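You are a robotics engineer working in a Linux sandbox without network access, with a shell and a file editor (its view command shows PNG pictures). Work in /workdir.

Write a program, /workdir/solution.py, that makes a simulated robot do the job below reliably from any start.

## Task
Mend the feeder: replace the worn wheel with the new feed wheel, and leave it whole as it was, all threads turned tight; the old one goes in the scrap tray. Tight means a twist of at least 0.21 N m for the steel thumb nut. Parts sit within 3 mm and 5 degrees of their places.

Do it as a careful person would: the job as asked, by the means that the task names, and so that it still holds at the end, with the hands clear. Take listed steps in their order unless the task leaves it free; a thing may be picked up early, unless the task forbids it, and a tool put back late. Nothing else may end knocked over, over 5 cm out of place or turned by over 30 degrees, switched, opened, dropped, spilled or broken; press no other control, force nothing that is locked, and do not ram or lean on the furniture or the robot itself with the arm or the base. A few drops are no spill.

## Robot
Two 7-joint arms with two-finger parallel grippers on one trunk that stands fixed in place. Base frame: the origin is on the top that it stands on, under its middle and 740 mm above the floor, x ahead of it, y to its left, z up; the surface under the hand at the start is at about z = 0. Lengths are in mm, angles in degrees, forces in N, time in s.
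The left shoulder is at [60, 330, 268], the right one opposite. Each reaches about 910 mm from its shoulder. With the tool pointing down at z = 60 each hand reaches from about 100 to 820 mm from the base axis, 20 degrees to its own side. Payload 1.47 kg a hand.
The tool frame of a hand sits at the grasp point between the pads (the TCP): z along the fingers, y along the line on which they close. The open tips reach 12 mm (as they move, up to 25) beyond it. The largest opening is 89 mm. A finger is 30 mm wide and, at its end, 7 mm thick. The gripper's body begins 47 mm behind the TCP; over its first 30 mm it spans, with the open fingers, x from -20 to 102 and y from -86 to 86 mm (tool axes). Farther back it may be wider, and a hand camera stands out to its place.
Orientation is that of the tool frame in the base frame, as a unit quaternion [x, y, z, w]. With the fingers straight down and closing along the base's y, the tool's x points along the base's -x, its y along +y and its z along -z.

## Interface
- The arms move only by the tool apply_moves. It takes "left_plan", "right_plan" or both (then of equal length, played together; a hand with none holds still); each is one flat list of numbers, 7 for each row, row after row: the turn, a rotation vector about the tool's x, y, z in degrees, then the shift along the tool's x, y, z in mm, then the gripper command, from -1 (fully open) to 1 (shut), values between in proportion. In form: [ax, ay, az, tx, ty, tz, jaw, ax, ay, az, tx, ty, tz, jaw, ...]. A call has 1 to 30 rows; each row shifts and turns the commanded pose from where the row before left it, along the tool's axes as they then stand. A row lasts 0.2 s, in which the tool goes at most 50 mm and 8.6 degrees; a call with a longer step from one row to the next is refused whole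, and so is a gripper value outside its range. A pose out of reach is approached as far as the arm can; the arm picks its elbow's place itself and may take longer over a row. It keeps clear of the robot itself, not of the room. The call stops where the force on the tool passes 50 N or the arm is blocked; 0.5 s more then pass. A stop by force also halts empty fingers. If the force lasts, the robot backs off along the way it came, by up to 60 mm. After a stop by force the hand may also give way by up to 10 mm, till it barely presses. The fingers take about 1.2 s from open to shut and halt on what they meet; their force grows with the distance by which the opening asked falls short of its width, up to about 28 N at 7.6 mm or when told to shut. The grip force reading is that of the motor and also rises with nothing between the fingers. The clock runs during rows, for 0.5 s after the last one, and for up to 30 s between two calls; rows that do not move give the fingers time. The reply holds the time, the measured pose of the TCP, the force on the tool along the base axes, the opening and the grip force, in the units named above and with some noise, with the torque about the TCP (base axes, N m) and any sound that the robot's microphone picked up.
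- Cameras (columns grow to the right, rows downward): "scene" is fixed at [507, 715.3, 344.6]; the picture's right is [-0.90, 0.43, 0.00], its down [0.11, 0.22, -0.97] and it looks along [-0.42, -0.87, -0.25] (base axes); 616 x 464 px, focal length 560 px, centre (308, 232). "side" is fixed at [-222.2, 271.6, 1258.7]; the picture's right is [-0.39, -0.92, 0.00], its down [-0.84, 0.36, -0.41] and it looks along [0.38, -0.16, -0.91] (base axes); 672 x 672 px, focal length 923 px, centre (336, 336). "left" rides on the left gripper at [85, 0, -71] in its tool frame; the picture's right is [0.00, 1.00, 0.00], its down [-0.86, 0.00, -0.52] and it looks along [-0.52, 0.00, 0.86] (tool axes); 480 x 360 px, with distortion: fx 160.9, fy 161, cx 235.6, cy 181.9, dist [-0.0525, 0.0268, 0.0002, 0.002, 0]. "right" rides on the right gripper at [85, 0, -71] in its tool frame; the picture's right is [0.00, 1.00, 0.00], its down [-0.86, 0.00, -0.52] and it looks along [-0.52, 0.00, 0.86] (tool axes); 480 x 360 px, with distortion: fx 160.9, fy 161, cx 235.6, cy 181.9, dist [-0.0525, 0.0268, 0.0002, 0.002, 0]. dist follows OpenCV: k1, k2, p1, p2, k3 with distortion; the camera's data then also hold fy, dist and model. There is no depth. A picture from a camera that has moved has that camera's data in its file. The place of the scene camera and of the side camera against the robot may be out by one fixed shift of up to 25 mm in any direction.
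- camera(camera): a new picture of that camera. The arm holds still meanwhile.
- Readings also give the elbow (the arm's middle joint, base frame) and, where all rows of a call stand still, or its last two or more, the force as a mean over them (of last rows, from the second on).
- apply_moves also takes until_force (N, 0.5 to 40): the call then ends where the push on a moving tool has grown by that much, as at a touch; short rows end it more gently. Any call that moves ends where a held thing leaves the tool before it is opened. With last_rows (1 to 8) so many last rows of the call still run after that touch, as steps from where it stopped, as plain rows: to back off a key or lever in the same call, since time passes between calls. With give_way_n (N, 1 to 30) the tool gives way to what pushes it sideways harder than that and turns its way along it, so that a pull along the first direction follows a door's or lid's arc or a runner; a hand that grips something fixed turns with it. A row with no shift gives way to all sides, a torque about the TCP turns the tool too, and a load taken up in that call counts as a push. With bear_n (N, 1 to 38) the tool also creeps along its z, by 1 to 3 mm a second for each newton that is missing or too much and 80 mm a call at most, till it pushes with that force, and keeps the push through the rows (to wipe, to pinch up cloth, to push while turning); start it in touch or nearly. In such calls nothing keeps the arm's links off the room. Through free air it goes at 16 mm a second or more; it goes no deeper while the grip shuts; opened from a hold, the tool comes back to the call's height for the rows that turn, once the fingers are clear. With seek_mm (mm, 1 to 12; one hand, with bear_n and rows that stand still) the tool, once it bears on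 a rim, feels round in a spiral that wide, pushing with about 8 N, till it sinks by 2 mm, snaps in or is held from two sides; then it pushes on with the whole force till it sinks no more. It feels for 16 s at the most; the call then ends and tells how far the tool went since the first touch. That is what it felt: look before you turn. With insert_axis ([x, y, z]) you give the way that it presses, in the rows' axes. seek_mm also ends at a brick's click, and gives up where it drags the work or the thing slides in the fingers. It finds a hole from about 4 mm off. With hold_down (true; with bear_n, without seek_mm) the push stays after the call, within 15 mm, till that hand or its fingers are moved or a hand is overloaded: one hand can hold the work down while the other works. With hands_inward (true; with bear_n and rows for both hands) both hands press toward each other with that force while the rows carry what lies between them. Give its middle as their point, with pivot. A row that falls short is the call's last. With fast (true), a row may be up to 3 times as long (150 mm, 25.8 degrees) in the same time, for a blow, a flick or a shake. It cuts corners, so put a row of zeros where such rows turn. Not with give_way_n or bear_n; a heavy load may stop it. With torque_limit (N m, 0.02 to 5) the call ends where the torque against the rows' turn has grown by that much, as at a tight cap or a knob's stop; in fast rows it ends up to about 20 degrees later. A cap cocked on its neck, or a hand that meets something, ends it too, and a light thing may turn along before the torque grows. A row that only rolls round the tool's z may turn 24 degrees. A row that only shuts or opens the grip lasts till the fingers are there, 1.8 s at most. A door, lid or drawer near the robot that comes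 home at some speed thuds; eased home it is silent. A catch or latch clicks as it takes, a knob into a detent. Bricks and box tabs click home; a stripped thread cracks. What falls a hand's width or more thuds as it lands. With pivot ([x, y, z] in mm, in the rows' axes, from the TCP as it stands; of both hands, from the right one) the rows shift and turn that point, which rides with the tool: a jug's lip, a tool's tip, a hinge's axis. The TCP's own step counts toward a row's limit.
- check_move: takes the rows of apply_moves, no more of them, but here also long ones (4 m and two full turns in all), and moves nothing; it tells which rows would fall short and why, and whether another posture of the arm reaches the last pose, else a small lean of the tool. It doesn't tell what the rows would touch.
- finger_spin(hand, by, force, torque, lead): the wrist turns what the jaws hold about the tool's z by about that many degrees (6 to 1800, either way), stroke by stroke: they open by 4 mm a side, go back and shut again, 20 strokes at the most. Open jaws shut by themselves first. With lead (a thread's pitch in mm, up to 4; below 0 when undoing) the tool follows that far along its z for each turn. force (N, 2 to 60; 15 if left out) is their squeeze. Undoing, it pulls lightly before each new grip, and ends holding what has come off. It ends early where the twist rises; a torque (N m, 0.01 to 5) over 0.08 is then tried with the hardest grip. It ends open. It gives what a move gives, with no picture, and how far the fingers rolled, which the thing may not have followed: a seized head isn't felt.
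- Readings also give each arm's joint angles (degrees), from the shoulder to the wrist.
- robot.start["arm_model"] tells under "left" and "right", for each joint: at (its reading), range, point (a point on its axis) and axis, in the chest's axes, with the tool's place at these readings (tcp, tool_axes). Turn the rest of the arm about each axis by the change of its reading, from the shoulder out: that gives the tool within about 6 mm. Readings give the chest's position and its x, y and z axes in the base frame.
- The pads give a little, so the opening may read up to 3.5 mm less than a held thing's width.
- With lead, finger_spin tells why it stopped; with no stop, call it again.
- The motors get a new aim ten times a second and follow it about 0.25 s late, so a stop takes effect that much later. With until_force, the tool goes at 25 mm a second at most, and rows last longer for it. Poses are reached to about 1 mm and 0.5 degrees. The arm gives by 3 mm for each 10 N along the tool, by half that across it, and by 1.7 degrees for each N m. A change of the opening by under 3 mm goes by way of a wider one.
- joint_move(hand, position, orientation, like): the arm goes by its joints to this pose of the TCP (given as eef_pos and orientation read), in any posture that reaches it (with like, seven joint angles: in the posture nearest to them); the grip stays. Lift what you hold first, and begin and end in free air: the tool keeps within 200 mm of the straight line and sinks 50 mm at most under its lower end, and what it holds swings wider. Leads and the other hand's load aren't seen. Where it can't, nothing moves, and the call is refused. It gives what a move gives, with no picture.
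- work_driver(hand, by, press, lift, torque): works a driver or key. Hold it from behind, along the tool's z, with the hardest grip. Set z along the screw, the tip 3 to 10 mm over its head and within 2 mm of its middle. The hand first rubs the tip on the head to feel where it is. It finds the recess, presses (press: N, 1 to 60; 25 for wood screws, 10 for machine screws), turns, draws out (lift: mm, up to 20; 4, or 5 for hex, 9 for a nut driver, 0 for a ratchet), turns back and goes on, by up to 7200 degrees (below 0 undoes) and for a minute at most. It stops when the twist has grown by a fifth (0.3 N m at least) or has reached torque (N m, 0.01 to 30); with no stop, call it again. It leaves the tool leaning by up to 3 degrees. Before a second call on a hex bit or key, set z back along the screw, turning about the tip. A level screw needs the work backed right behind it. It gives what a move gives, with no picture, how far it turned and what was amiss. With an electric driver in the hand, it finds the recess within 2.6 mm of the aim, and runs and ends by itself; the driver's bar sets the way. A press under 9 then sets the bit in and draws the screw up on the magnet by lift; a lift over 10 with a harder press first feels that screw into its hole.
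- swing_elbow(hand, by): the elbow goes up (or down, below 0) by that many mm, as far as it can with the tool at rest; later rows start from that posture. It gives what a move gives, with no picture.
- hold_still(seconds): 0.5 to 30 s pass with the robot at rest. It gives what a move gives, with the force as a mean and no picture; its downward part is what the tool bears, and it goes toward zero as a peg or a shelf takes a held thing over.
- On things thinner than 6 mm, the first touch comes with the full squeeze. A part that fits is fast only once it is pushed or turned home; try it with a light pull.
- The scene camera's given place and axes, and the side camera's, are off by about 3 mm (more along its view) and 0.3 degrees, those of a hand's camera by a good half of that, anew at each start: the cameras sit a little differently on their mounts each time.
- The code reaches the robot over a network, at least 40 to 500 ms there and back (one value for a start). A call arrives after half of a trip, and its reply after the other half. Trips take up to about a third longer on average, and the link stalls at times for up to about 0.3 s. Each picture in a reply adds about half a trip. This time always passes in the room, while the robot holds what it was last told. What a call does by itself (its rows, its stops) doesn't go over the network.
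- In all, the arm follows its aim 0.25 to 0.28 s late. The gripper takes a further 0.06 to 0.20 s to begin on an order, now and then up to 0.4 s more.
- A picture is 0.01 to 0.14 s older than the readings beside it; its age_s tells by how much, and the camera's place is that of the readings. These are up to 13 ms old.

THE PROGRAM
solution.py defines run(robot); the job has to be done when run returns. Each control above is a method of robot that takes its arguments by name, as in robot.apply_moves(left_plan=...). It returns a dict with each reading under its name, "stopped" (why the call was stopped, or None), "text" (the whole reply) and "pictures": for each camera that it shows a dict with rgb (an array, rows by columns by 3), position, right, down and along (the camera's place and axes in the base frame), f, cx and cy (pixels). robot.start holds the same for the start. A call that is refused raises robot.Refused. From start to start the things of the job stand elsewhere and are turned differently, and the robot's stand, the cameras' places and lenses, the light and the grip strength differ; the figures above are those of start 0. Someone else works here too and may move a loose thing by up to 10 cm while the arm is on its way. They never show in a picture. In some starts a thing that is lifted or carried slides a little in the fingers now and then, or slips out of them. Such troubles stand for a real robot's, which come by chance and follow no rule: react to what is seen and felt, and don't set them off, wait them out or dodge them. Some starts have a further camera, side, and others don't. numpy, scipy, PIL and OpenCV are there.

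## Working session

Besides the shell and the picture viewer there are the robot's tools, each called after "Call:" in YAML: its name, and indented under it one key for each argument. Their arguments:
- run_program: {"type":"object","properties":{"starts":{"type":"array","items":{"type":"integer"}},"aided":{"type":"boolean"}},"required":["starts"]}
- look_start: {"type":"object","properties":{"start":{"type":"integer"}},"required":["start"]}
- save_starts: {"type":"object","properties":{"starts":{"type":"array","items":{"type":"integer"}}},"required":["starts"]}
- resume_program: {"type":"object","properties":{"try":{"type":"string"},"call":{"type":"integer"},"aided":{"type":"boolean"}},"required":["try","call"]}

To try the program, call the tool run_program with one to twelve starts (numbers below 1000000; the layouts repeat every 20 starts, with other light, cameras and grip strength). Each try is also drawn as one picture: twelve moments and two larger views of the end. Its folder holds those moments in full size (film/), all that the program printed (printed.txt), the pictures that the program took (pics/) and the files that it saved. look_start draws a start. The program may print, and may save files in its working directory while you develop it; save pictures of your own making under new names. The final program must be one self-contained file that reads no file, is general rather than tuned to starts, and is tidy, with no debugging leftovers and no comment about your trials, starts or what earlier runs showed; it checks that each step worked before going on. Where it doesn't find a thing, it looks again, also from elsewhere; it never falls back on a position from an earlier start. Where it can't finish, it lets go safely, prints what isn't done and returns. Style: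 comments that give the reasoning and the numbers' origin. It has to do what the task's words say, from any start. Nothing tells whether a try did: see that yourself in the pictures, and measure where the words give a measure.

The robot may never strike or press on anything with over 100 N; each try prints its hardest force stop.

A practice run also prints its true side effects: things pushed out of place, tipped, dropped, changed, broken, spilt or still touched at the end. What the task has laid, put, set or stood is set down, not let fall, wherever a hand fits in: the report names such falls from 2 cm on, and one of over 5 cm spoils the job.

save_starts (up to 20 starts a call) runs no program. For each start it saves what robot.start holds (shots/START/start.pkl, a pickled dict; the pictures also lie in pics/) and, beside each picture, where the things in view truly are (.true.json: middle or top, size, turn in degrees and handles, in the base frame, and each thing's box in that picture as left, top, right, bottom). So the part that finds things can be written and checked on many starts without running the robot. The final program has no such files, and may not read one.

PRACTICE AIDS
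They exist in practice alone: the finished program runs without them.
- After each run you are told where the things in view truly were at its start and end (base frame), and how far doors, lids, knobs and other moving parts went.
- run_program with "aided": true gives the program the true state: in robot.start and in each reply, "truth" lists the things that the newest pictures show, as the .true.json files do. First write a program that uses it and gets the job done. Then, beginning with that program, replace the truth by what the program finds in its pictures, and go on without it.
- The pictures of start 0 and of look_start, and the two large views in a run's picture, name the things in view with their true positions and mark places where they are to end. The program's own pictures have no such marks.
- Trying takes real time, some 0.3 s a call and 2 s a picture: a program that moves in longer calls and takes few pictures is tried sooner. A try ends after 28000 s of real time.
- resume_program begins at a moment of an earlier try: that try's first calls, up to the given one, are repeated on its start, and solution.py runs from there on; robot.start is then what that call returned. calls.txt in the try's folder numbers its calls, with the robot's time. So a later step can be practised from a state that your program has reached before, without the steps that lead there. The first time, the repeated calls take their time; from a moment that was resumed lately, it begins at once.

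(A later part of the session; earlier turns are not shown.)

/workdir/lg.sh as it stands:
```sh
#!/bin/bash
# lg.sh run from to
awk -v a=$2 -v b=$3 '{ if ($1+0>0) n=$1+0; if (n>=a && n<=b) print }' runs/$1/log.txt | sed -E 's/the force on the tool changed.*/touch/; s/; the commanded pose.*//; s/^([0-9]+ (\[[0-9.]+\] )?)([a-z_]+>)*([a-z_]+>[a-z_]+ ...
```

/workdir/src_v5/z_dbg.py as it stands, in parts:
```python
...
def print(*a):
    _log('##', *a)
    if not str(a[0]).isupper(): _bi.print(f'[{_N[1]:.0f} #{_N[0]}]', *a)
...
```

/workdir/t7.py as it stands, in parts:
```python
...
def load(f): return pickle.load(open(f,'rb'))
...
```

```bash
cd /workdir && cp good_v5.py solution.py; grep -h -B3 -A2 ">seek" runs/035*/log.txt runs/029*/log.txt | grep -A1 -B1 "start_thread>seek" | cut -c1-420 | sed 's/J [-0-9,]* //' | head -90
```

```text
330 [530.8] screw_on>start_thread>feel [112.2, 57.7, 124.9] h-19.0 tl [-0.1  0. ] F [0.3, 0.1, 1.0] Tz -0.01 w 25.6 g 27.8 STOP row 3 (left hand): the force on the tool changed by as much as was asked; the commanded pose now lies on the row's line {'stopped in row 3 (left hand)': "the force on the tool changed by as much as was asked; the commanded pose now lies on the row's line, as far al
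331 [547.8] screw_on>start_thread>seek [112.4, 58.1, 124.3] h-17.5 tl [-0.1 -0.2] F [-6.7, -8.9, -2.0] Tz -0.06 w 25.6 g 27.7  {'the left tool went since the first touch': [0.1, 0.1, -0.7]}
332 [550.2] screw_on>start_thread [112.0, 58.2, 123.5] h162.3 tl [-0.6 -0. ] F [-6.2, -6.2, 0.1] Tz 0.03 w 25.6 g 28.1  
--
396 [652.3] screw_on>start_thread>feel [113.3, 201.9, 124.4] h-7.7 tl [ 0. -0.] F [-0.1, -0.2, 0.8] Tz -0.02 w 28.1 g 28.2 STOP row 3 (left hand): the force on the tool changed by as much as was asked; the commanded pose now lies on the row's line {'stopped in row 3 (left hand)': "the force on the tool changed by as much as was asked; the commanded pose now lies on the row's line, as far a
397 [656.5] screw_on>start_thread>seek [113.4, 201.8, 123.8] h-7.6 tl [-0.1 -0.1] F [0.9, -0.5, 1.3] Tz 0.03 w 28.1 g 27.5 STOP row 3 (left hand): it sank and bears again, or is held from two sides; the commanded pose is now the measured one {'the left tool went since the first touch': [0.0, 0.0, -0.7], 'stopped in row 3 (left hand)': 'it sank and bears again, or is held from two sides; the
398 [658.9] screw_on>start_thread [111.1, 202.1, 123.1] h172.0 tl [-0.2  0.1] F [-6.5, 2.2, 2.2] Tz -0.05 w 28.1 g 27.9  
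--
310 [486.6] screw_on>start_thread>feel [261.6, 58.3, 124.5] h6.8 tl [ 0.  -0.5] F [0.0, -0.3, -0.4] Tz 0.0 w 27.5 g 22.2 STOP row 2 (left hand): the force on the tool changed by as much as was asked; the commanded pose now lies on the row's line {'stopped in row 2 (left hand)': "the force on the tool changed by as much as was asked; the commanded pose now lies on the row's line, as far along as
311 [503.8] screw_on>start_thread>seek [264.1, 57.7, 123.3] h2.9 tl [-0.8  1.1] F [-1.1, 13.2, 8.5] Tz -0.06 w 26.0 g 21.7  {'the left tool went since the first touch': [2.5, -0.4, -1.2]}
312 [506.3] screw_on>start_thread [260.5, 57.6, 122.4] h182.6 tl [-1.2  1.3] F [-8.9, 11.2, 5.1] Tz 0.04 w 26.0 g 22.0  
--
376 [610.2] screw_on>start_thread>feel [263.0, 202.6, 124.1] h27.5 tl [-0.1  0.4] F [0.7, -0.2, 1.8] Tz -0.01 w 25.9 g 21.9 STOP row 4 (left hand): the force on the tool changed by as much as was asked; the commanded pose now lies on the row's line {'stopped in row 4 (left hand)': "the force on the tool changed by as much as was asked; the commanded pose now lies on the row's line, as far along
377 [614.6] screw_on>start_thread>seek [263.0, 202.8, 123.9] h27.4 tl [0.1 0. ] F [0.7, -1.0, -0.5] Tz -0.01 w 25.9 g 22.0 STOP row 3 (left hand): it sank and bears again, or is held from two sides; the commanded pose is now the measured one {'the left tool went since the first touch': [0.0, 0.2, -0.1], 'stopped in row 3 (left hand)': 'it sank and bears again, or is held from two sides; the com
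378 [617.1] screw_on>start_thread [260.9, 201.7, 123.3] h207.3 tl [-0.3 -0.2] F [-5.9, -4.3, 2.4] Tz 0.0 w 25.9 g 22.3  
--
317 [572.0] screw_on>start_thread>feel [210.7, 106.1, 126.4] h4.2 tl [0.1 0.1] F [-0.5, 1.1, 0.7] Tz 0.02 w 28.1 g 28.1 STOP row 4 (left hand): the force on the tool changed by as much as was asked; the commanded pose now lies on the row's line {'stopped in row 4 (left hand)': "the force on the tool changed by as much as was asked; the commanded pose now lies on the row's line, as far along 
318 [578.6] screw_on>start_thread>seek [212.6, 108.2, 123.9] h4.2 tl [-0.3 -0.2] F [0.0, -0.4, 0.7] Tz -0.04 w 28.1 g 28.2 STOP row 3 (left hand): it sank and bears again, or is held from two sides; the commanded pose is now the measured one {'the left tool went since the first touch': [1.7, 2.1, -2.4], 'stopped in row 3 (left hand)': 'it sank and bears again, or is held from two sides; the 
319 [581.3] screw_on>start_thread [211.4, 108.1, 123.0] h183.8 tl [-0.1  0.1] F [-2.6, -0.8, 0.2] Tz 0.01 w 28.1 g 28.2  
--
390 [707.1] screw_on>start_thread>feel [211.5, 251.9, 124.2] h32.9 tl [0.5 0. ] F [0.0, 1.0, -0.2] Tz 0.01 w 26.0 g 27.5 STOP row 2 (left hand): the force on the tool changed by as much as was asked; the commanded pose now lies on the row's line {'stopped in row 2 (left hand)': "the force on the tool changed by as much as was asked; the commanded pose now lies on the row's line, as far along 
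391 [724.3] screw_on>start_thread>seek [211.5, 251.7, 123.7] h33.9 tl [0.3 0.3] F [1.9, 11.6, 8.5] Tz 0.03 w 25.7 g 27.5  {'the left tool went since the first touch': [-0.1, -0.2, -0.5]}
392 [726.9] screw_on>start_thread [212.1, 252.1, 123.0] h214.4 tl [0.7 0.3] F [5.5, 9.9, 0.0] Tz 0.0 w 25.7 g 27.6  
--
377 [550.6] screw_on>start_thread>feel [212.1, 105.8, 126.0] h4.4 tl [0.2 0.2] F [-0.2, 1.0, 0.9] Tz 0.01 w 26.2 g 28.2 STOP row 3 (left hand): the force on the tool changed by as much as was asked; the commanded pose now lies on the row's line {'stopped in row 3 (left hand)': "the force on the tool changed by as much as was asked; the commanded pose now lies on the row's line, as far along 
378 [558.0] screw_on>start_thread>seek [209.6, 107.9, 124.1] h3.9 tl [-0.1 -0.1] F [-0.1, -0.9, 0.9] Tz 0.01 w 26.2 g 27.5 STOP row 3 (left hand): it sank and bears again, or is held from two sides; the commanded pose is now the measured one {'the left tool went since the first touch': [-2.6, 2.1, -2.1], 'stopped in row 3 (left hand)': 'it sank and bears again, or is held from two sides; the
379 [560.5] screw_on>start_thread [214.2, 108.0, 123.3] h183.6 tl [0.5 0. ] F [11.5, 2.3, -0.2] Tz 0.01 w 26.2 g 28.1  
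--
452 [670.7] screw_on>start_thread>feel [212.2, 252.0, 126.0] h32.7 tl [-0.3  0. ] F [-0.1, 1.0, 0.7] Tz 0.0 w 25.9 g 28.0 STOP row 2 (left hand): the force on the tool changed by as much as was asked; the commanded pose now lies on the row's line {'stopped in row 2 (left hand)': "the force on the tool changed by as much as was asked; the commanded pose now lies on the row's line, as far along
453 [682.0] screw_on>start_thread>seek [211.4, 251.0, 125.9] h32.8 tl [1.4 1.4] F [0.8, 0.6, -0.2] Tz 0.02 w 25.9 g 28.1 STOP row 3 (left hand): it sank and bears again, or is held from two sides; the commanded pose is now the measured one {'the left tool went since the first touch': [-0.7, -0.9, -0.1], 'stopped in row 3 (left hand)': 'it sank and bears again, or is held from two sides; the c
454 [684.4] screw_on>start_thread [211.3, 251.5, 124.5] h212.8 tl [1.7 1.2] F [-2.4, 1.2, 3.3] Tz 0.04 w 25.9 g 27.9  
--
288 [482.4] screw_on>start_thread>feel [210.8, 107.9, 124.5] h4.4 tl [-0.2 -0.2] F [-0.1, -0.7, 0.2] Tz 0.01 w 27.7 g 27.1 STOP row 3 (left hand): the force on the tool changed by as much as was asked; the commanded pose now lies on the row's line {'stopped in row 3 (left hand)': "the force on the tool changed by as much as was asked; the commanded pose now lies on the row's line, as far alon
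289 [486.9] screw_on>start_thread>seek [210.9, 108.0, 124.1] h4.1 tl [-0.1 -0.3] F [-0.5, -0.6, 0.2] Tz -0.02 w 27.4 g 27.9 STOP row 3 (left hand): it sank and bears again, or is held from two sides; the commanded pose is now the measured one {'the left tool went since the first touch': [0.0, 0.1, -0.4], 'stopped in row 3 (left hand)': 'it sank and bears again, or is held from two sides; the 
290 [489.4] screw_on>start_thread [211.7, 108.1, 123.2] h184.1 tl [ 0.2 -0.3] F [2.6, 2.1, 2.1] Tz 0.06 w 26.9 g 27.8  
--
350 [592.5] screw_on>start_thread>feel [212.9, 252.4, 124.0] h33.0 tl [0.1 0. ] F [0.5, 0.3, 0.1] Tz -0.01 w 27.6 g 27.9 STOP row 4 (left hand): the force on the tool changed by as much as was asked; the commanded pose now lies on the row's line {'stopped in row 4 (left hand)': "the force on the tool changed by as much as was asked; the commanded pose now lies on the row's line, as far along as
351 [597.2] screw_on>start_thread>seek [213.3, 252.9, 123.6] h32.2 tl [ 0.3 -0.5] F [1.6, -0.1, 0.4] Tz -0.11 w 27.6 g 26.9 STOP row 3 (left hand): it sank and bears again, or is held from two sides; the commanded pose is now the measured one {'the left tool went since the first touch': [0.4, 0.5, -0.4], 'stopped in row 3 (left hand)': 'it sank and bears again, or is held from two sides; the co
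352 [599.7] screw_on>start_thread [212.2, 252.1, 122.7] h212.0 tl [ 0.  -0.5] F [-3.5, -2.5, 1.8] Tz 0.0 w 26.0 g 27.8  
--
561 [920.5] screw_on>start_thread>feel [163.1, 57.5, 124.1] h-9.5 tl [ 0.3 -0. ] F [0.4, -0.1, 0.7] Tz 0.02 w 27.5 g 22.9 STOP row 3 (left hand): the force on the tool changed by as much as was asked; the commanded pose now lies on the row's line {'stopped in row 3 (left hand)': "the force on the tool changed by as much as was asked; the commanded pose now lies on the row's line, as far along 
562 [925.0] screw_on>start_thread>seek [162.6, 58.1, 124.3] h-9.4 tl [ 0.6 -0.6] F [0.8, -0.5, 0.3] Tz 0.03 w 27.5 g 22.5 STOP row 3 (left hand): it sank and bears again, or is held from two sides; the commanded pose is now the measured one {'the left tool went since the first touch': [-0.6, 0.9, 0.0], 'stopped in row 3 (left hand)': 'it sank and bears again, or is held from two sides; the co
563 [927.6] screw_on>start_thread [160.9, 58.5, 123.0] h170.2 tl [ 0.7 -0.8] F [-2.8, -2.1, 1.7] Tz 0.03 w 27.5 g 23.1  
--
639 [1056.0] screw_on>start_thread>feel [162.6, 202.1, 124.6] h8.3 tl [ 0.  -0.3] F [0.0, 0.1, 0.3] Tz 0.02 w 25.8 g 23.3 STOP row 2 (left hand): the force on the tool changed by as much as was asked; the commanded pose now lies on the row's line {'stopped in row 2 (left hand)': "the force on the tool changed by as much as was asked; the commanded pose now lies on the row's line, as far along
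640 [1059.8] screw_on>start_thread>seek [162.5, 202.1, 124.4] h8.3 tl [ 0.5 -0.3] F [0.3, -0.1, -0.2] Tz 0.01 w 25.8 g 22.6 STOP row 3 (left hand): it sank and bears again, or is held from two sides; the commanded pose is now the measured one {'the left tool went since the first touch': [-0.2, 0.1, -0.1], 'stopped in row 3 (left hand)': 'it sank and bears again, or is held from two sides; the
641 [1062.4] screw_on>start_thread [161.5, 202.1, 123.7] h188.0 tl [ 0.1 -0.2] F [-4.1, -0.2, 1.8] Tz 0.02 w 25.7 g 22.9  
--
872 [1446.8] screw_on>start_thread>feel [262.5, 158.2, 124.4] h19.9 tl [ 0.  -0.1] F [-0.8, -0.4, 0.1] Tz 0.0 w 27.4 g 28.5 STOP row 2 (left hand): the force on the tool changed by as much as was asked; the commanded pose now lies on the row's line {'stopped in row 2 (left hand)': "the force on the tool changed by as much as was asked; the commanded pose now lies on the row's line, as far al
873 [1451.2] screw_on>start_thread>seek [262.7, 158.3, 123.9] h20.3 tl [ 0.  -0.1] F [0.1, -0.4, 0.6] Tz -0.01 w 27.4 g 27.8 STOP row 3 (left hand): it sank and bears again, or is held from two sides; the commanded pose is now the measured one {'the left tool went since the first touch': [0.0, 0.1, -0.6], 'stopped in row 3 (left hand)': 'it sank and bears again, or is held from two sides; the
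874 [1453.7] screw_on>start_thread [261.3, 157.8, 123.5] h199.8 tl [-0.2 -0.2] F [-3.7, -0.7, 3.4] Tz 0.02 w 27.4 g 28.3  
--
944 [1560.9] screw_on>start_thread>feel [262.7, 302.5, 125.4] h52.0 tl [-0.2  0.1] F [-0.5, 0.3, 0.8] Tz 0.0 w 26.2 g 27.8 STOP row 3 (left hand): the force on the tool changed by as much as was asked; the commanded pose now lies on the row's line {'stopped in row 3 (left hand)': "the force on the tool changed by as much as was asked; the commanded pose now lies on the row's line, as far al
945 [1565.2] screw_on>start_thread>seek [262.7, 302.5, 125.3] h52.0 tl [-0.3  0.4] F [0.2, 0.6, 0.6] Tz 0.03 w 26.2 g 28.3 STOP row 3 (left hand): it sank and bears again, or is held from two sides; the commanded pose is now the measured one {'the left tool went since the first touch': [0.1, 0.0, -0.1], 'stopped in row 3 (left hand)': 'it sank and bears again, or is held from two sides; the
946 [1567.7] screw_on>start_thread [261.5, 301.3, 124.5] h231.4 tl [-0.2  0.2] F [-5.1, -5.4, 2.7] Tz 0.04 w 26.2 g 28.2  
--
357 [552.8] screw_on>start_thread>feel [262.1, 57.7, 127.0] h6.7 tl [0.3 0. ] F [-0.8, 0.0, -0.9] Tz -0.02 w 25.9 g 27.5 STOP row 2 (left hand): the force on the tool changed by as much as was asked; the commanded pose now lies on the row's line {'stopped in row 2 (left hand)': "the force on the tool changed by as much as was asked; the commanded pose now lies on the row's line, as far alon
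358 [570.1] screw_on>start_thread>seek [262.5, 58.0, 124.4] h6.4 tl [0.6 0.1] F [0.6, 1.0, 3.9] Tz -0.04 w 25.9 g 27.4  {'the left tool went since the first touch': [-0.1, 0.1, -0.5]}
359 [572.6] screw_on>start_thread [261.2, 57.9, 123.5] h186.2 tl [0.3 0. ] F [-4.3, -1.0, 1.5] Tz 0.0 w 25.6 g 27.6  
--
425 [680.0] screw_on>start_thread>feel [262.4, 202.4, 125.0] h27.5 tl [ 0.1 -0.1] F [0.3, 0.5, 0.4] Tz -0.01 w 26.0 g 28.0 STOP row 2 (left hand): the force on the tool changed by as much as was asked; the commanded pose now lies on the row's line {'stopped in row 2 (left hand)': "the force on the tool changed by as much as was asked; the commanded pose now lies on the row's line, as far al
426 [689.8] screw_on>start_thread>seek [262.4, 202.7, 124.9] h27.7 tl [-0.6 -0. ] F [-0.5, 0.8, 0.8] Tz -0.01 w 25.6 g 28.2 STOP row 3 (left hand): it sank and bears again, or is held from two sides; the commanded pose is now the measured one {'the left tool went since the first touch': [0.1, 0.3, -0.1], 'stopped in row 3 (left hand)': 'it sank and bears again, or is held from two sides; th
427 [692.2] screw_on>start_thread [261.7, 201.8, 124.6] h207.5 tl [-0.4  0. ] F [-2.6, -2.9, 1.1] Tz 0.0 w 25.6 g 27.9  
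--
305 [464.1] screw_on>start_thread>feel [311.9, 108.1, 125.2] h18.6 tl [-0.1  0.1] F [0.4, -0.5, -0.1] Tz 0.02 w 27.6 g 23.0 STOP row 3 (left hand): the force on the tool changed by as much as was asked; the commanded pose now lies on the row's line {'stopped in row 3 (left hand)': "the force on the tool changed by as much as was asked; the commanded pose now lies on the row's line, as far along
306 [481.1] screw_on>start_thread>seek [309.5, 107.5, 122.9] h18.5 tl [ 0.4 -0.2] F [-2.8, -0.1, 9.8] Tz -0.04 w 25.6 g 22.7  {'the left tool went since the first touch': [-2.5, -0.7, -2.3]}
307 [483.5] screw_on>start_thread [314.3, 108.9, 122.4] h198.8 tl [ 0.3 -0.2] F [12.3, 1.9, 1.3] Tz 0.02 w 25.6 g 22.2  
--
385 [598.3] screw_on>start_thread>feel [312.2, 252.6, 125.0] h43.0 tl [0.2 0.1] F [-0.3, -0.4, 0.4] Tz 0.04 w 27.5 g 23.3 STOP row 4 (left hand): the force on the tool changed by as much as was asked; the commanded pose now lies on the row's line {'stopped in row 4 (left hand)': "the force on the tool changed by as much as was asked; the commanded pose now lies on the row's line, as far along a
386 [605.0] screw_on>start_thread>seek [311.2, 251.7, 123.4] h42.3 tl [ 0.4 -0.1] F [1.4, 0.3, 0.9] Tz 0.01 w 25.5 g 23.2 STOP row 3 (left hand): it sank and bears again, or is held from two sides; the commanded pose is now the measured one {'the left tool went since the first touch': [-0.9, -0.7, -1.7], 'stopped in row 3 (left hand)': 'it sank and bears again, or is held from two sides; the co
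387 [607.5] screw_on>start_thread [312.1, 252.5, 122.6] h222.2 tl [ 0.5 -0. ] F [1.8, 3.6, 1.7] Tz -0.02 w 25.5 g 22.5  
--
297 [489.6] screw_on>start_thread>feel [312.4, 57.8, 124.6] h12.7 tl [0.2 0.3] F [0.5, -0.7, 0.2] Tz 0.0 w 26.0 g 28.2 STOP row 4 (left hand): the force on the tool changed by as much as was asked; the commanded pose now lies on the row's line {'stopped in row 4 (left hand)': "the force on the tool changed by as much as was asked; the commanded pose now lies on the row's line, as far along as 
298 [506.9] screw_on>start_thread>seek [312.2, 57.3, 124.3] h16.8 tl [0.3 0.9] F [5.1, 5.2, 4.7] Tz 0.07 w 25.7 g 28.1  {'the left tool went since the first touch': [-0.2, -0.5, -0.2]}
299 [509.5] screw_on>start_thread [311.2, 57.5, 123.4] h196.9 tl [0.5 0.5] F [2.7, 5.0, 2.5] Tz 0.02 w 26.1 g 27.8  
--
371 [626.5] screw_on>start_thread>feel [311.6, 201.8, 124.9] h33.2 tl [0.3 0.2] F [0.2, 0.5, 0.1] Tz -0.01 w 25.7 g 27.6 STOP row 4 (left hand): the force on the tool changed by as much as was asked; the commanded pose now lies on the row's line {'stopped in row 4 (left hand)': "the force on the tool changed by as much as was asked; the commanded pose now lies on the row's line, as far along a
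372 [643.8] screw_on>start_thread>seek [311.5, 201.8, 124.4] h32.6 tl [0.5 0.3] F [-0.1, -2.8, 4.9] Tz 0.0 w 25.7 g 28.5  {'the left tool went since the first touch': [-0.1, 0.0, -0.5]}
373 [646.4] screw_on>start_thread [312.1, 202.1, 123.7] h212.8 tl [0.5 0.2] F [4.2, -3.1, 1.3] Tz 0.02 w 25.7 g 27.7  
--
318 [503.3] screw_on>start_thread>feel [313.0, 108.5, 124.7] h18.6 tl [-0.2 -0. ] F [1.3, -0.7, 0.7] Tz 0.01 w 26.0 g 27.9 STOP row 3 (left hand): the force on the tool changed by as much as was asked; the commanded pose now lies on the row's line {'stopped in row 3 (left hand)': "the force on the tool changed by as much as was asked; the commanded pose now lies on the row's line, as far along 
319 [507.7] screw_on>start_thread>seek [313.0, 108.6, 124.7] h18.4 tl [-0.3 -0.1] F [-0.4, 0.3, 0.1] Tz 0.01 w 26.0 g 27.9 STOP row 3 (left hand): it sank and bears again, or is held from two sides; the commanded pose is now the measured one {'the left tool went since the first touch': [0.1, 0.0, -0.1], 'stopped in row 3 (left hand)': 'it sank and bears again, or is held from two sides; the com
320 [510.1] screw_on>start_thread [311.1, 107.9, 124.1] h197.9 tl [-0.5 -0.1] F [-6.2, -1.8, 1.1] Tz 0.03 w 26.0 g 28.3  
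--
391 [619.6] screw_on>start_thread>feel [313.0, 253.1, 124.9] h42.5 tl [0.1 0. ] F [0.3, 0.3, -0.4] Tz 0.02 w 27.5 g 27.8 STOP row 2 (left hand): the force on the tool changed by as much as was asked; the commanded pose now lies on the row's line {'stopped in row 2 (left hand)': "the force on the tool changed by as much as was asked; the commanded pose now lies on the row's line, as far along as 
392 [623.8] screw_on>start_thread>seek [312.3, 252.8, 123.7] h42.7 tl [ 0.5 -0.3] F [0.5, 0.7, 0.1] Tz -0.01 w 25.7 g 27.7 STOP row 3 (left hand): it sank and bears again, or is held from two sides; the commanded pose is now the measured one {'the left tool went since the first touch': [-0.8, -0.5, -0.9], 'stopped in row 3 (left hand)': 'it sank and bears again, or is held from two sides; the co
393 [626.3] screw_on>start_thread [311.6, 251.9, 122.8] h222.2 tl [ 0.  -0.4] F [-0.9, -3.0, 1.7] Tz 0.0 w 25.7 g 27.7  
--
318 [546.8] screw_on>start_thread>feel [212.2, 108.0, 125.1] h4.4 tl [ 0.4 -0.3] F [1.6, -4.1, -1.6] Tz 0.03 w 26.0 g 28.0 STOP row 2 (left hand): the force on the tool changed by as much as was asked; the commanded pose now lies on the row's line {'stopped in row 2 (left hand)': "the force on the tool changed by as much as was asked; the commanded pose now lies on the row's line, as far along
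319 [550.4] screw_on>start_thread>seek [212.2, 108.0, 125.0] h4.4 tl [ 0.5 -0.2] F [0.8, -1.1, 0.6] Tz 0.0 w 26.0 g 28.5 STOP row 3 (left hand): it sank and bears again, or is held from two sides; the commanded pose is now the measured one {'the left tool went since the first touch': [-0.1, -0.1, 0.0], 'stopped in row 3 (left hand)': 'it sank and bears again, or is held from two sides; the com
```

```bash
cd /workdir && cat > solution.py <<'EOF'
def run(robot):
    print([l for l in robot.start['text'].splitlines() if l.startswith(('left_eef', 'left_wrist', 'stop', 'time'))])
EOF
```

```text
(no output)
```

Call:
resume_program:
  try: "034_start206"
  call: 314

```text
start 206: the program ran to its end; ended at 566 s after 0 calls; force stops 1, the hardest at 50 N; side effects: feeder nut2 is still touched; picture: runs/037_start206/film.png
truly, at the start (base frame, mm): feeder cover middle [243.0, 180.0, 98.0], turned -90.0 degrees; feed wheel middle [77.0, 218.0, 9.0], turned -60.0 degrees; pinch roller middle [273.0, 180.0, 57.0], turned -90.0 degrees; steel thumb nut middle [212.0, 252.0, 97.0], turned -90.0 degrees; steel thumb nut middle [212.0, 108.0, 97.0], turned -90.0 degrees; worn wheel middle [220.0, 180.0, 57.0], turned -90.0 degrees; scrap tray top [180.0, -135.0, 4.0], turned -47.0 degrees; leaflet middle [524.0, 127.0, 133.0], turned -91.0 degrees; scrap tray middle [180.0, -135.0, 14.0], turned -47.0 degrees
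truly, at the end (base frame, mm): feeder cover middle [243.0, 180.0, 97.0], turned -90.0 degrees; feed wheel middle [220.0, 180.0, 57.0], turned 30.0 degrees; pinch roller middle [273.0, 180.0, 57.0], turned -90.0 degrees; steel thumb nut middle [291.0, 365.0, 8.0], turned 47.0 degrees; steel thumb nut middle [212.0, 108.0, 105.0], turned 27.0 degrees; worn wheel middle [178.0, -138.0, 13.0], turned 163.0 degrees; scrap tray top [180.0, -135.0, 4.0], turned -47.0 degrees; scrap tray middle [180.0, -135.0, 14.0], turned -47.0 degrees; leaflet middle [524.0, 127.0, 133.0], turned -91.0 degrees
['time_s: 565.6', 'left_eef_pos: [212.6, 108.4, 123.9]', 'left_wrist_force: [0.6, -0.8, 0.6]', 'left_wrist_torque: [0.02, 0.03, -0.02]', 'stops so far: 1, the hardest at 50 N', "stopped in row 3 (left hand): the force on the tool changed by as much as was asked; the commanded pose now lies on the row's line, as far along as the tool got"]
```

```bash
cd /workdir && cp good_v5.py solution.py; grep -h "stops so far" -r runs/0[23]*/log.txt | head -3; grep -l "passed its limit" runs/0[23]*/log.txt; grep -h "passed its limit" runs/0[23]*/log.txt | cut -c1-200
```

```text
runs/022_start62/log.txt
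runs/023_start43/log.txt
runs/023_start46/log.txt
runs/023_start52/log.txt
runs/026_start83/log.txt
runs/026_start93/log.txt
runs/026_start94/log.txt
790 [1836.2] test>locate>look_from>travel>move [531.4, -59.0, 178.0] h-74.6 tl [ 2.6 -0.4] F [-2.9, 2.1, 4.0] Tz 0.13 w 88.5 g 1.6 STOP row 20 (left hand): the force on the tool passed its limit at 59
## Trouble: the left arm did not get to [600. -95. 171.]: stopped in row 20 (left hand): the force on the tool passed its limit at 59 N (the readings are from after the stop); the commanded pose is no
315 [567.9] screw_on>start_thread>feel [112.8, 57.9, 127.0] h41.1 tl [0.4 0. ] F [-0.7, 0.0, -0.3] Tz 0.02 w 26.0 g 28.2 STOP row 4 (left hand): the force on the tool passed its limit at 50 N (the rea
358 [625.4] screw_on>start_thread>seek [211.3, 108.0, 124.3] h64.2 tl [0.6 0.3] F [-0.3, 0.2, 1.1] Tz 0.01 w 25.6 g 27.9 STOP row 3 (left hand): the force on the tool passed its limit at 50 N (the rea
322 [522.7] screw_on>start_thread>seek [213.6, 111.3, 124.4] h64.9 tl [-0.2  0.4] F [3.2, 0.1, -3.4] Tz -0.04 w 25.6 g 28.3 STOP row 3 (left hand): the force on the tool passed its limit at 50 N (the 
213 [405.0] scrap>locate>views_round>travel>move>_play2 [450.3, -11.2, 266.9] h209.3 tl [ 3.3 -4.9] F [-0.6, 1.6, 5.9] Tz 0.03 w 88.2 g 0.3 STOP row 4 (left hand): the force on the tool passed its lim
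## Trouble: the left arm did not get to [440.   3. 170.]: stopped in row 4 (left hand): the force on the tool passed its limit at 66 N (the readings are from after the stop); the commanded pose is now
252 [488.9] scrap>locate>views_round>travel>move>_play2 [445.4, 25.8, 255.9] h213.2 tl [ 1.5 -2.5] F [-3.2, 2.7, -2.2] Tz -0.05 w 83.7 g 0.1 STOP row 4 (left hand): the force on the tool passed its li
## Trouble: the left arm did not get to [440.  34. 170.]: stopped in row 4 (left hand): the force on the tool passed its limit at 75 N (the readings are from after the stop); the commanded pose is now
291 [572.0] scrap>locate>views_round>travel>move>_play2 [451.4, 46.6, 260.6] h215.3 tl [ 2.3 -4.7] F [0.9, 0.2, -2.0] Tz -0.03 w 88.9 g 0.1 STOP row 4 (left hand): the force on the tool passed its lim
## Trouble: the left arm did not get to [440.  61. 170.]: stopped in row 4 (left hand): the force on the tool passed its limit at 67 N (the readings are from after the stop); the commanded pose is now
330 [655.7] scrap>locate>views_round>travel>move>_play2 [440.4, 83.7, 222.2] h217.2 tl [-0.2  0.3] F [-0.8, 0.1, 0.1] Tz 0.0 w 88.9 g 0.0 STOP row 4 (left hand): the force on the tool passed its limit
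## Trouble: the left arm did not get to [440.  83. 170.]: stopped in row 4 (left hand): the force on the tool passed its limit at 50 N (the readings are from after the stop); the commanded pose is now
369 [742.0] scrap>locate>views_round>travel>move>_play2 [443.3, 68.8, 219.7] h216.8 tl [ 0.7 -1.2] F [-0.3, -0.4, 3.1] Tz 0.21 w 89.3 g 0.4 STOP row 4 (left hand): the force on the tool passed its lim
## Trouble: the left arm did not get to [440.  74. 170.]: stopped in row 4 (left hand): the force on the tool passed its limit at 51 N (the readings are from after the stop); the commanded pose is now
567 [1260.7] screw_on>start_thread>fetch>rescue>take>reach_round>settle>move>_play2 [488.0, -29.3, 155.9] h251.5 tl [ -8.5 -26.9] F [-1.5, 1.2, 1.1] Tz 0.06 w 42.0 g 0.0 STOP row 2 (left hand): the fo
## Trouble: the left arm did not get to [490. -28.  75.]: stopped in row 2 (left hand): the force on the tool passed its limit at 50 N (the readings are from after the stop); the commanded pose is now
575 [1278.1] screw_on>start_thread>fetch>rescue>take>reach_round>settle>move>_play2 [490.8, -34.0, 133.8] h251.2 tl [ -7.4 -27.1] F [-3.3, 0.3, 2.1] Tz 0.04 w 42.0 g 0.1 STOP row 3 (left hand): the fo
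## Trouble: the left arm did not get to [490. -28.  75.]: stopped in row 3 (left hand): the force on the tool passed its limit at 50 N (the readings are from after the stop); the commanded pose is now
583 [1298.1] screw_on>start_thread>fetch>rescue>take>reach_round>settle>move>_play2 [490.4, -40.3, 126.4] h250.9 tl [ -3.7 -28.9] F [-3.9, -0.4, 2.5] Tz -0.01 w 47.2 g 0.1 STOP row 3 (left hand): the 
## Trouble: the left arm did not get to [490. -28.  75.]: stopped in row 3 (left hand): the force on the tool passed its limit at 58 N (the readings are from after the stop); the commanded pose is now
591 [1317.8] screw_on>start_thread>fetch>rescue>take>reach_round>settle>move>_play2 [486.6, -32.4, 138.3] h251.3 tl [ -8.5 -27.5] F [-2.5, 0.0, 1.9] Tz 0.08 w 41.2 g 0.1 STOP row 3 (left hand): the fo
## Trouble: the left arm did not get to [490. -28.  75.]: stopped in row 3 (left hand): the force on the tool passed its limit at 50 N (the readings are from after the stop); the commanded pose is now
272 [426.6] put_on>fetch>rescue>take>close_on>jaws>_play2 [331.7, 163.1, 96.0] h-31.1 tl [13.  -7.8] F [-2.1, -1.1, 3.2] Tz 0.03 w 24.5 g 4.6 STOP row 1 (left hand): the force on the tool passed its l
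```

```bash
cd /workdir && cat > solution.py <<'EOF'
def run(robot):
    print([l for l in robot.start['text'].splitlines() if l.startswith(('left_eef', 'left_wrist', 'stop', 'time'))])
EOF
```

```text
(no output)
```

Call:
resume_program:
  try: "034_start206"
  call: 311

```text
start 206: the program ran to its end; ended at 561 s after 0 calls; force stops 0; side effects: feeder nut2 is still touched; picture: runs/038_start206/film.png
truly, at the start (base frame, mm): feeder cover middle [243.0, 180.0, 98.0], turned -90.0 degrees; feed wheel middle [77.0, 218.0, 9.0], turned -60.0 degrees; pinch roller middle [273.0, 180.0, 57.0], turned -90.0 degrees; steel thumb nut middle [212.0, 252.0, 97.0], turned -90.0 degrees; steel thumb nut middle [212.0, 108.0, 97.0], turned -90.0 degrees; worn wheel middle [220.0, 180.0, 57.0], turned -90.0 degrees; scrap tray top [180.0, -135.0, 4.0], turned -47.0 degrees; leaflet middle [524.0, 127.0, 133.0], turned -91.0 degrees; scrap tray middle [180.0, -135.0, 14.0], turned -47.0 degrees
truly, at the end (base frame, mm): feeder cover middle [243.0, 180.0, 97.0], turned -90.0 degrees; feed wheel middle [220.0, 180.0, 57.0], turned 30.0 degrees; pinch roller middle [273.0, 180.0, 57.0], turned -90.0 degrees; steel thumb nut middle [291.0, 365.0, 8.0], turned 47.0 degrees; steel thumb nut middle [210.0, 107.0, 108.0], turned 27.0 degrees; worn wheel middle [178.0, -138.0, 13.0], turned 163.0 degrees; scrap tray top [180.0, -135.0, 4.0], turned -47.0 degrees; scrap tray middle [180.0, -135.0, 14.0], turned -47.0 degrees; leaflet middle [524.0, 127.0, 133.0], turned -91.0 degrees
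['time_s: 561.1', 'left_eef_pos: [211.2, 107.8, 128.2]', 'left_wrist_force: [0.2, -0.4, -0.3]', 'left_wrist_torque: [0.01, 0.0, -0.01]']
```

```bash
cd /workdir && cp good_v5.py solution.py; ./lg.sh 023_start43 310 320 250; ./lg.sh 023_start46 354 360 250
```

```text
310 [561.0] lower_to_pin>settle>move [110.3, 58.2, 139.2] h41.0 tl [0.1 0.1] F [0.0, 0.5, 0.4] w 25.5  
311 [562.2] lower_to_pin>settle>move [110.4, 57.9, 138.4] h40.5 tl [0.1 0.1] F [0.5, -0.1, 0.1] w 25.5  
312 [563.2] lower_to_pin>settle>move [112.6, 57.9, 138.6] h40.4 tl [-0.3 -0.1] F [-0.9, 0.1, -0.3] w 25.5  
313 [564.4] lower_to_pin>settle>move [111.5, 58.7, 138.4] h41.0 tl [0.1 0.1] F [0.6, -0.1, -0.9] w 25.5  
314 [566.4] start_thread>lower_to_pin>feel [111.0, 59.0, 128.5] h41.0 tl [0.1 0.1] F [0.3, -1.0, -0.6] w 25.5  
315 [567.9] screw_on>start_thread>feel [112.8, 57.9, 127.0] h41.1 tl [0.4 0. ] F [-0.7, 0.0, -0.3] w 26.0 STOP row 4 (left hand): the force on the tool passed its limit at 50 N (the readings are from after the stop); the commanded 
316 [569.4] screw_on>start_thread>feel [111.8, 58.0, 124.6] h41.1 tl [0.5 0.1] F [0.1, -0.1, -0.3] w 26.0 STOP row 3 (left hand): touch
317 [570.6] screw_on>start_thread>feel [111.9, 58.0, 124.6] h41.1 tl [0.4 0. ] F [-5.1, 0.4, 0.7] w 26.0 STOP row 2 (left hand): touch
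318 [588.1] screw_on>start_thread>seek [112.5, 58.7, 124.3] h36.7 tl [ 0.3 -0.6] F [-9.5, -9.5, 1.6] w 25.7  {'the left tool went since the first touch': [0.4, 0.7, -0.3]}
319 [591.4] screw_on>start_thread [111.6, 58.4, 123.1] h156.9 tl [-0.  -0.7] F [-10.9, -14.3, 1.3] w 25.7  
320 [592.7] screw_on>start_thread>feel [111.6, 58.3, 123.0] h156.7 tl [ 0.1 -0.7] F [-0.1, -0.3, -0.6] w 25.7 STOP row 2 (left hand): touch
354 [616.3] lower_to_pin>settle>move [211.7, 107.8, 129.8] h64.2 tl [-0.3 -0. ] F [0.7, 0.2, 0.2] w 27.3  
355 [617.3] lower_to_pin>settle>move [212.2, 106.7, 127.8] h64.2 tl [0.4 0.1] F [0.3, 0.0, -1.0] w 27.3  
356 [618.9] screw_on>start_thread>feel [212.9, 106.8, 126.6] h64.2 tl [0.2 0.1] F [-0.4, -0.2, 0.3] w 27.3 STOP row 4 (left hand): touch
357 [620.2] screw_on>start_thread>feel [213.0, 106.7, 126.5] h64.2 tl [0.2 0.1] F [-0.8, 0.5, -0.4] w 27.3 STOP row 3 (left hand): touch
358 [625.4] screw_on>start_thread>seek [211.3, 108.0, 124.3] h64.2 tl [0.6 0.3] F [-0.3, 0.2, 1.1] w 25.6 STOP row 3 (left hand): the force on the tool passed its limit at 50 N (the readings are from after the stop); the commanded {'the left tool wen
359 [628.6] screw_on>start_thread [211.5, 107.5, 124.4] h183.8 tl [0.3 0. ] F [-0.5, 0.1, 3.7] w 25.6  
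360 [630.6] screw_on>start_thread>feel [211.6, 108.4, 128.3] h184.1 tl [0.5 0.1] F [0.6, 0.1, -0.5] w 25.6  
```

```bash
cd /workdir && ./lg.sh 035_start203 66 135 200 | grep -v "PIC\|views_round"
```

```text
66 [114.2] take_off>unscrew>feel [112.7, 58.3, 123.4] h40.9 tl [-0.2  0.3] F [-1.1, 1.0, 0.3] w 26.0 J 45,-36,36,162,26,52,100 STOP row 3 (left hand): touch
67 [115.2] stroke>grip_nut>jaws [113.3, 57.6, 123.4] h40.9 tl [-0.2  0.3] F [0.4, -0.9, 0.2] w 35.9 J 45,-35,36,162,26,52,100  
68 [117.8] unscrew>stroke>grip_nut [112.9, 57.6, 123.5] h160.9 tl [0.  0.2] F [-0.2, 0.2, -0.3] w 35.9 J 90,-30,-12,163,-8,48,-114  
69 [119.1] grip_nut>close_on>jaws [112.7, 57.7, 123.7] h161.0 tl [0.  0.2] F [0.6, 0.6, -0.4] w 27.4 J 90,-30,-11,163,-8,48,-114  
70 [121.7] take_off>unscrew>stroke [112.0, 57.7, 124.5] h41.1 tl [-0.1  0.1] F [-2.9, 0.1, -0.4] w 27.4 J 45,-36,36,162,27,52,100  
71 [123.5] take_off>unscrew>feel [112.3, 57.4, 130.3] h40.7 tl [-0.   0.1] F [0.3, -0.1, 0.0] w 27.4 J 45,-37,36,161,26,53,99  
72 [124.3] choose>rise>move [112.6, 57.3, 138.0] h40.7 tl [0. 0.] F [-0.3, 0.4, 0.1] w 28.1 J 45,-38,35,161,26,55,99  
74 [125.5] carry_to>travel>move [119.8, 58.3, 137.3] h37.6 tl [-0.   0.1] F [0.0, -0.2, -0.3] w 0.3 J 45,-37,34,161,25,54,96 STOP row 2 (left hand): the held thing left the tool
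## Trouble: the part slipped in the fingers.
75 [126.2] recover>jaws [119.5, 57.9, 137.5] h37.6 tl [-0.   0.1] F [0.0, 0.9, -0.4] w 0.3 J 45,-37,34,161,25,54,96  
76 [128.2] recover>feel [119.6, 58.5, 169.9] h37.6 tl [-0.   0.1] F [0.1, 0.6, 0.4] w 0.3 J 45,-41,32,157,23,62,96  
77 [129.8] recover>unfold>unfold [119.8, 58.8, 349.3] h37.6 tl [0. 0.] F [-0.9, 0.7, -0.4] w 0.3 J 42,-44,22,130,15,91,97  
78 [130.5] recover>unfold>unfold [119.2, 57.9, 349.8] h37.6 tl [-0.   0.1] F [-0.6, 0.1, -0.1] w 0.3 J 42,-43,22,130,15,91,97  
79 [132.3] recover>unfold>unfold [290.9, 100.4, 349.4] h-0.2 tl [-0.1  0.3] F [0.3, -0.5, 0.1] w 0.3 J 43,-29,2,124,1,85,44  
## SEARCH 0.68 1 [((0.27), 0, 88), ((0.38), 50, 87), ((0.35), 90, 87), ((0.2), 180, 88), ((0.57), 0, 97), ((0.41), 50, 96), ((0.38), 90, 96), ((0.37), 180, 97)]
## LOCATE first thumb nut [112.57  57.93 106.57] 1 167 0.6
93 [164.2] grip_nut>travel>move [112.4, 58.4, 170.3] h-79.4 tl [-0.   0.2] F [-0.5, -0.3, 0.1] w 41.8 J 83,-36,-4,158,-3,58,2  
94 [165.0] reach_round>settle>move [112.3, 58.3, 145.3] h-78.8 tl [-0.2  0.1] F [0.6, 0.3, -0.1] w 41.8 J 83,-33,-4,161,-3,52,2  
95 [167.2] grip_nut>reach_round>feel [112.6, 57.6, 124.0] h-78.8 tl [-0.   0.2] F [-0.7, 0.0, -0.5] w 41.4 J 83,-30,-4,163,-3,47,2  
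96 [168.3] stroke>grip_nut>jaws [112.5, 57.5, 124.0] h-78.8 tl [-0.   0.2] F [0.3, -0.6, 0.1] w 36.4 J 83,-30,-4,163,-3,47,2  
97 [170.1] unscrew>stroke>grip_nut [112.5, 57.7, 123.8] h160.8 tl [-0.2  0. ] F [-0.7, -0.7, 0.4] w 36.4 J 106,-34,-29,162,-20,50,-104  
98 [171.3] grip_nut>close_on>jaws [112.7, 57.8, 124.2] h160.8 tl [-0.2  0. ] F [1.5, 0.3, -0.1] w 28.1 J 106,-34,-29,162,-20,50,-105  
99 [172.2] take_off>unscrew>stroke [112.7, 57.9, 123.8] h167.3 tl [-0.2  0.1] F [0.0, 0.2, -0.8] w 25.5 J 104,-33,-26,162,-18,49,-99 STOP row 2 (left hand): the torque grew by the amount asked
100 [176.7] take_off>unscrew [111.9, 57.9, 124.3] h41.3 tl [-0.2 -0.2] F [-3.4, -1.6, 0.1] w 25.5 J 60,-32,20,163,15,48,109  
101 [178.2] take_off>unscrew>feel [112.0, 57.7, 126.2] h41.5 tl [-0.4 -0.2] F [-1.2, -1.4, 0.7] w 25.5 J 60,-32,20,163,15,49,109 STOP row 5 (left hand): touch
102 [179.7] take_off>unscrew>feel [112.5, 57.7, 130.4] h41.4 tl [-0.3 -0.1] F [-0.5, 0.3, -0.8] w 25.5 J 60,-33,20,162,15,50,109  
103 [180.6] choose>rise>move [112.5, 57.9, 136.8] h41.4 tl [-0.4 -0. ] F [0.0, -0.5, -0.3] w 25.5 J 60,-34,20,162,14,51,109  
105 [184.6] carry_to>travel>move [230.4, -25.1, 137.0] h-64.6 tl [ 0.4 -0.2] F [0.3, -0.2, -0.8] w 25.5 J 65,-7,-1,141,-0,46,0  
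106 [185.9] park>set_down>move [228.7, -23.8, 60.7] h-64.6 tl [0.1 0.1] F [-0.2, 1.1, -0.7] w 25.5 J 65,3,-0,145,-0,32,0  
107 [189.5] park>set_down>feel [229.0, -24.0, 27.7] h-64.6 tl [ 0.1 -0.1] F [-0.4, 0.6, 1.2] w 25.5 J 64,9,0,145,-0,26,0 STOP row 15 (left hand): touch
108 [190.6] park>set_down>feel [229.0, -24.0, 27.7] h-64.6 tl [ 0.1 -0.1] F [0.6, -0.3, 0.3] w 25.5 J 64,9,0,145,-0,26,0 STOP row 3 (left hand): touch
109 [191.7] park>set_down>jaws [229.0, -24.0, 27.6] h-64.6 tl [ 0.1 -0.1] F [0.5, 0.4, 0.6] w 42.1 J 64,9,0,145,-0,26,0  
110 [193.1] set_down>rise>move [229.0, -25.0, 170.1] h-64.6 tl [ 0.2 -0.3] F [-0.2, -0.3, 0.1] w 42.1 J 63,-11,2,138,0,52,-0  
112 [195.6] grip_nut>travel>move [111.6, 201.7, 171.6] h-67.3 tl [-0.3  0.1] F [0.2, -0.6, 0.1] w 42.1 J 66,-82,1,175,2,87,-1  
113 [196.3] reach_round>settle>move [113.0, 202.9, 139.0] h-67.8 tl [0.2 0.3] F [0.5, -0.5, -0.5] w 42.1 J 67,-84,1,181,1,84,-1  
114 [197.1] reach_round>settle>move [113.5, 201.7, 138.9] h-67.8 tl [ 0. -0.] F [0.4, -0.4, 0.2] w 42.1 J 62,-84,6,181,6,84,-6  
115 [197.8] reach_round>settle>move [112.3, 202.3, 138.1] h-67.4 tl [ 0.  -0.2] F [0.2, 0.0, 0.4] w 42.1 J 56,-86,13,181,13,85,-11  
116 [199.2] grip_nut>reach_round>feel [112.4, 202.3, 133.3] h-67.3 tl [-0.1 -0.2] F [0.1, 0.2, 1.2] w 42.1 J 47,-89,23,181,23,88,-21  {"row 4 (row 4: the arm would meet the robot's body; short by 3.0 
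## Trouble: the left arm did not get to [112. 202. 118.]: it fell short.
117 [201.4] recover>feel [112.4, 202.3, 170.8] h-67.3 tl [-0.1 -0.2] F [-0.5, -0.4, -1.0] w 42.1 J 43,-87,20,175,20,92,-23  
118 [203.1] recover>unfold>unfold [112.1, 200.5, 350.8] h-67.3 tl [-0.1 -0.1] F [0.0, -0.5, -1.7] w 42.1 J 37,-69,11,141,11,108,-23  
119 [204.2] recover>unfold>unfold [147.7, 117.6, 350.0] h-67.3 tl [-0.3  0.1] F [-0.4, -0.3, -0.4] w 42.1 J 33,-52,19,135,15,96,-21  
120 [206.3] recover>unfold>unfold [290.1, 100.3, 350.1] h0.2 tl [ 0.  -0.1] F [-0.3, 0.0, 0.1] w 42.1 J 43,-30,2,124,1,85,44  
121 [209.1] grip_nut>travel>move [112.8, 203.2, 349.2] h-68.0 tl [0.2 0.1] F [0.3, 0.1, -0.2] w 42.1 J 68,-67,0,142,-0,105,-0  
122 [210.8] grip_nut>travel>move [111.7, 200.4, 170.9] h-67.4 tl [-0.3  0. ] F [-0.9, 0.3, -0.5] w 42.1 J 68,-82,0,175,0,87,0  
123 [211.6] reach_round>settle>move [113.6, 202.1, 138.3] h-67.8 tl [-0.3 -0.2] F [-0.1, -1.1, -0.3] w 42.1 J 77,-86,-12,181,-11,84,9  
124 [212.4] reach_round>settle>move [112.5, 202.0, 138.5] h-67.4 tl [0.2 0.1] F [0.1, 0.9, -0.7] w 42.1 J 77,-85,-10,181,-11,84,10  
125 [214.3] grip_nut>reach_round>feel [111.9, 202.4, 117.8] h-67.4 tl [0.1 0.2] F [0.1, 1.1, 0.0] w 42.1 J 107,-102,-45,181,-45,101,40  
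126 [215.1] reach_round>settle>move [113.2, 202.3, 117.7] h-68.0 tl [0.2 0. ] F [-1.0, 0.1, 0.7] w 42.1 J 107,-102,-45,181,-45,101,39  
127 [216.1] stroke>grip_nut>jaws [113.1, 202.2, 117.6] h-68.0 tl [0.2 0. ] F [0.3, 0.3, -1.1] w 36.0 J 107,-102,-45,181,-45,101,39  
128 [217.6] unscrew>stroke>grip_nut [113.0, 202.0, 117.6] h172.4 tl [-0.1  0. ] F [0.0, -0.1, -0.2] w 36.0 J 111,-106,-48,180,-48,106,-76  
129 [218.8] grip_nut>close_on>jaws [113.0, 201.9, 117.7] h173.1 tl [-0.1 -0.1] F [-0.4, -2.5, -1.2] w 27.5 J 111,-106,-48,180,-48,106,-76  
130 [221.3] take_off>unscrew>stroke [111.5, 201.3, 118.5] h52.3 tl [-0.2 -0.2] F [-4.3, -3.2, 1.3] w 27.5 J 106,-101,-44,181,-44,100,159  
131 [222.9] stroke>grip_nut>jaws [111.5, 201.3, 118.5] h52.5 tl [-0.2 -0.2] F [0.2, -0.1, 0.2] w 35.6 J 106,-101,-44,181,-44,100,159  
132 [225.7] unscrew>stroke>grip_nut [112.5, 202.3, 118.7] h171.2 tl [-0.1  0. ] F [-0.3, -0.2, 0.5] w 35.6 J 111,-106,-48,180,-47,106,-78  
133 [226.8] grip_nut>close_on>jaws [112.6, 202.1, 118.9] h171.3 tl [ 0.2 -0.5] F [-0.7, -3.3, 0.4] w 26.2 J 111,-106,-47,180,-47,106,-78  
134 [229.6] take_off>unscrew>stroke [111.7, 201.5, 119.7] h53.0 tl [-0.1 -0.1] F [-4.0, 0.5, 1.1] w 26.2 J 105,-100,-43,181,-42,99,158  
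135 [231.1] stroke>grip_nut>jaws [112.6, 202.3, 119.5] h53.0 tl [0. 0.] F [0.5, 0.0, -0.1] w 35.9 J 104,-100,-43,181,-42,99,158  
```

```bash
cd /workdir && ls shots | tr '\n' ' '; python3 - <<'EOF'
import json,glob,numpy as np
for s in range(20):
    seen={}
    for f in glob.glob(f'shots/{s}/**/*.true.json',recursive=True):
        d=json.load(open(f))
        d=d if isinstance(d,list) else d.get('things',d)
        for t in d:
            if 'centre' in t: seen[t['name']]=(*map(int,t['centre'][:2]),int(t['yaw']))
    c=seen.get('feeder cover')
    print(s,'feeder',c,'d=%.0f'%np.hypot(c[0]-60,c[1]-330),'r=%.0f'%np.hypot(*c[:2]),'wheel',seen.get('feed wheel'),'tray',seen.get('scrap tray'),'leaf',seen.get('leaflet'))
EOF
```

```text
0 1 10 11 12 13 14 15 16 17 18 19 2 3 4 5 6 7 8 9 0 feeder (193, 130, -90) d=240 r=233 wheel (303, 8, -126) tray (258, -168, -69) leaf (493, 121, -86)
1 feeder (293, 180, -90) d=277 r=344 wheel (161, 31, -168) tray (401, -95, -76) leaf (539, 251, -81)
2 feeder (193, 130, -90) d=240 r=233 wheel (151, -26, 170) tray None leaf (456, 86, -74)
3 feeder (143, 130, -90) d=217 r=193 wheel (136, -68, 161) tray (178, -239, -87) leaf None
4 feeder (293, 130, -90) d=307 r=321 wheel (134, 77, 125) tray (271, -101, -82) leaf (525, 117, -107)
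5 feeder (293, 130, -90) d=307 r=321 wheel (155, 8, 61) tray (321, -140, -164) leaf (553, 225, -75)
6 feeder (243, 180, -90) d=237 r=302 wheel (77, 218, -60) tray (180, -135, -47) leaf (524, 127, -91)
7 feeder (293, 80, -90) d=342 r=304 wheel (141, 39, -130) tray (356, -127, -93) leaf (533, 129, -92)
8 feeder (343, 80, -90) d=378 r=352 wheel (183, 1, -23) tray (178, -112, 179) leaf (595, 55, -83)
9 feeder (293, 230, -90) d=254 r=372 wheel (238, 79, 87) tray None leaf (535, 146, -101)
10 feeder (293, 180, -90) d=277 r=344 wheel (282, -15, 134) tray None leaf (533, 237, -86)
11 feeder (343, 80, -90) d=378 r=352 wheel (116, -38, 42) tray (325, -136, 166) leaf (596, -81, -97)
12 feeder (243, 180, -90) d=237 r=302 wheel (236, -18, 19) tray (253, -194, -68) leaf (562, 158, -89)
13 feeder (193, 130, -90) d=240 r=233 wheel (58, 237, -20) tray None leaf (425, 129, -94)
14 feeder (293, 230, -90) d=254 r=372 wheel (395, 3, -62) tray (250, -53, -97) leaf (531, 273, -88)
15 feeder (293, 130, -90) d=307 r=321 wheel (324, -79, -161) tray (189, -177, 35) leaf (519, 61, -105)
16 feeder (343, 180, -90) d=320 r=387 wheel (190, 53, 98) tray (296, -136, -95) leaf (583, 133, -91)
17 feeder (343, 130, -90) d=347 r=367 wheel (173, 125, -156) tray (148, -72, -163) leaf (613, 191, -98)
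18 feeder (343, 180, -90) d=320 r=387 wheel (326, 12, 127) tray None leaf (576, 100, -108)
19 feeder (243, 180, -90) d=237 r=302 wheel (162, -11, 81) tray (263, -133, -101) leaf (493, 49, -104)
```

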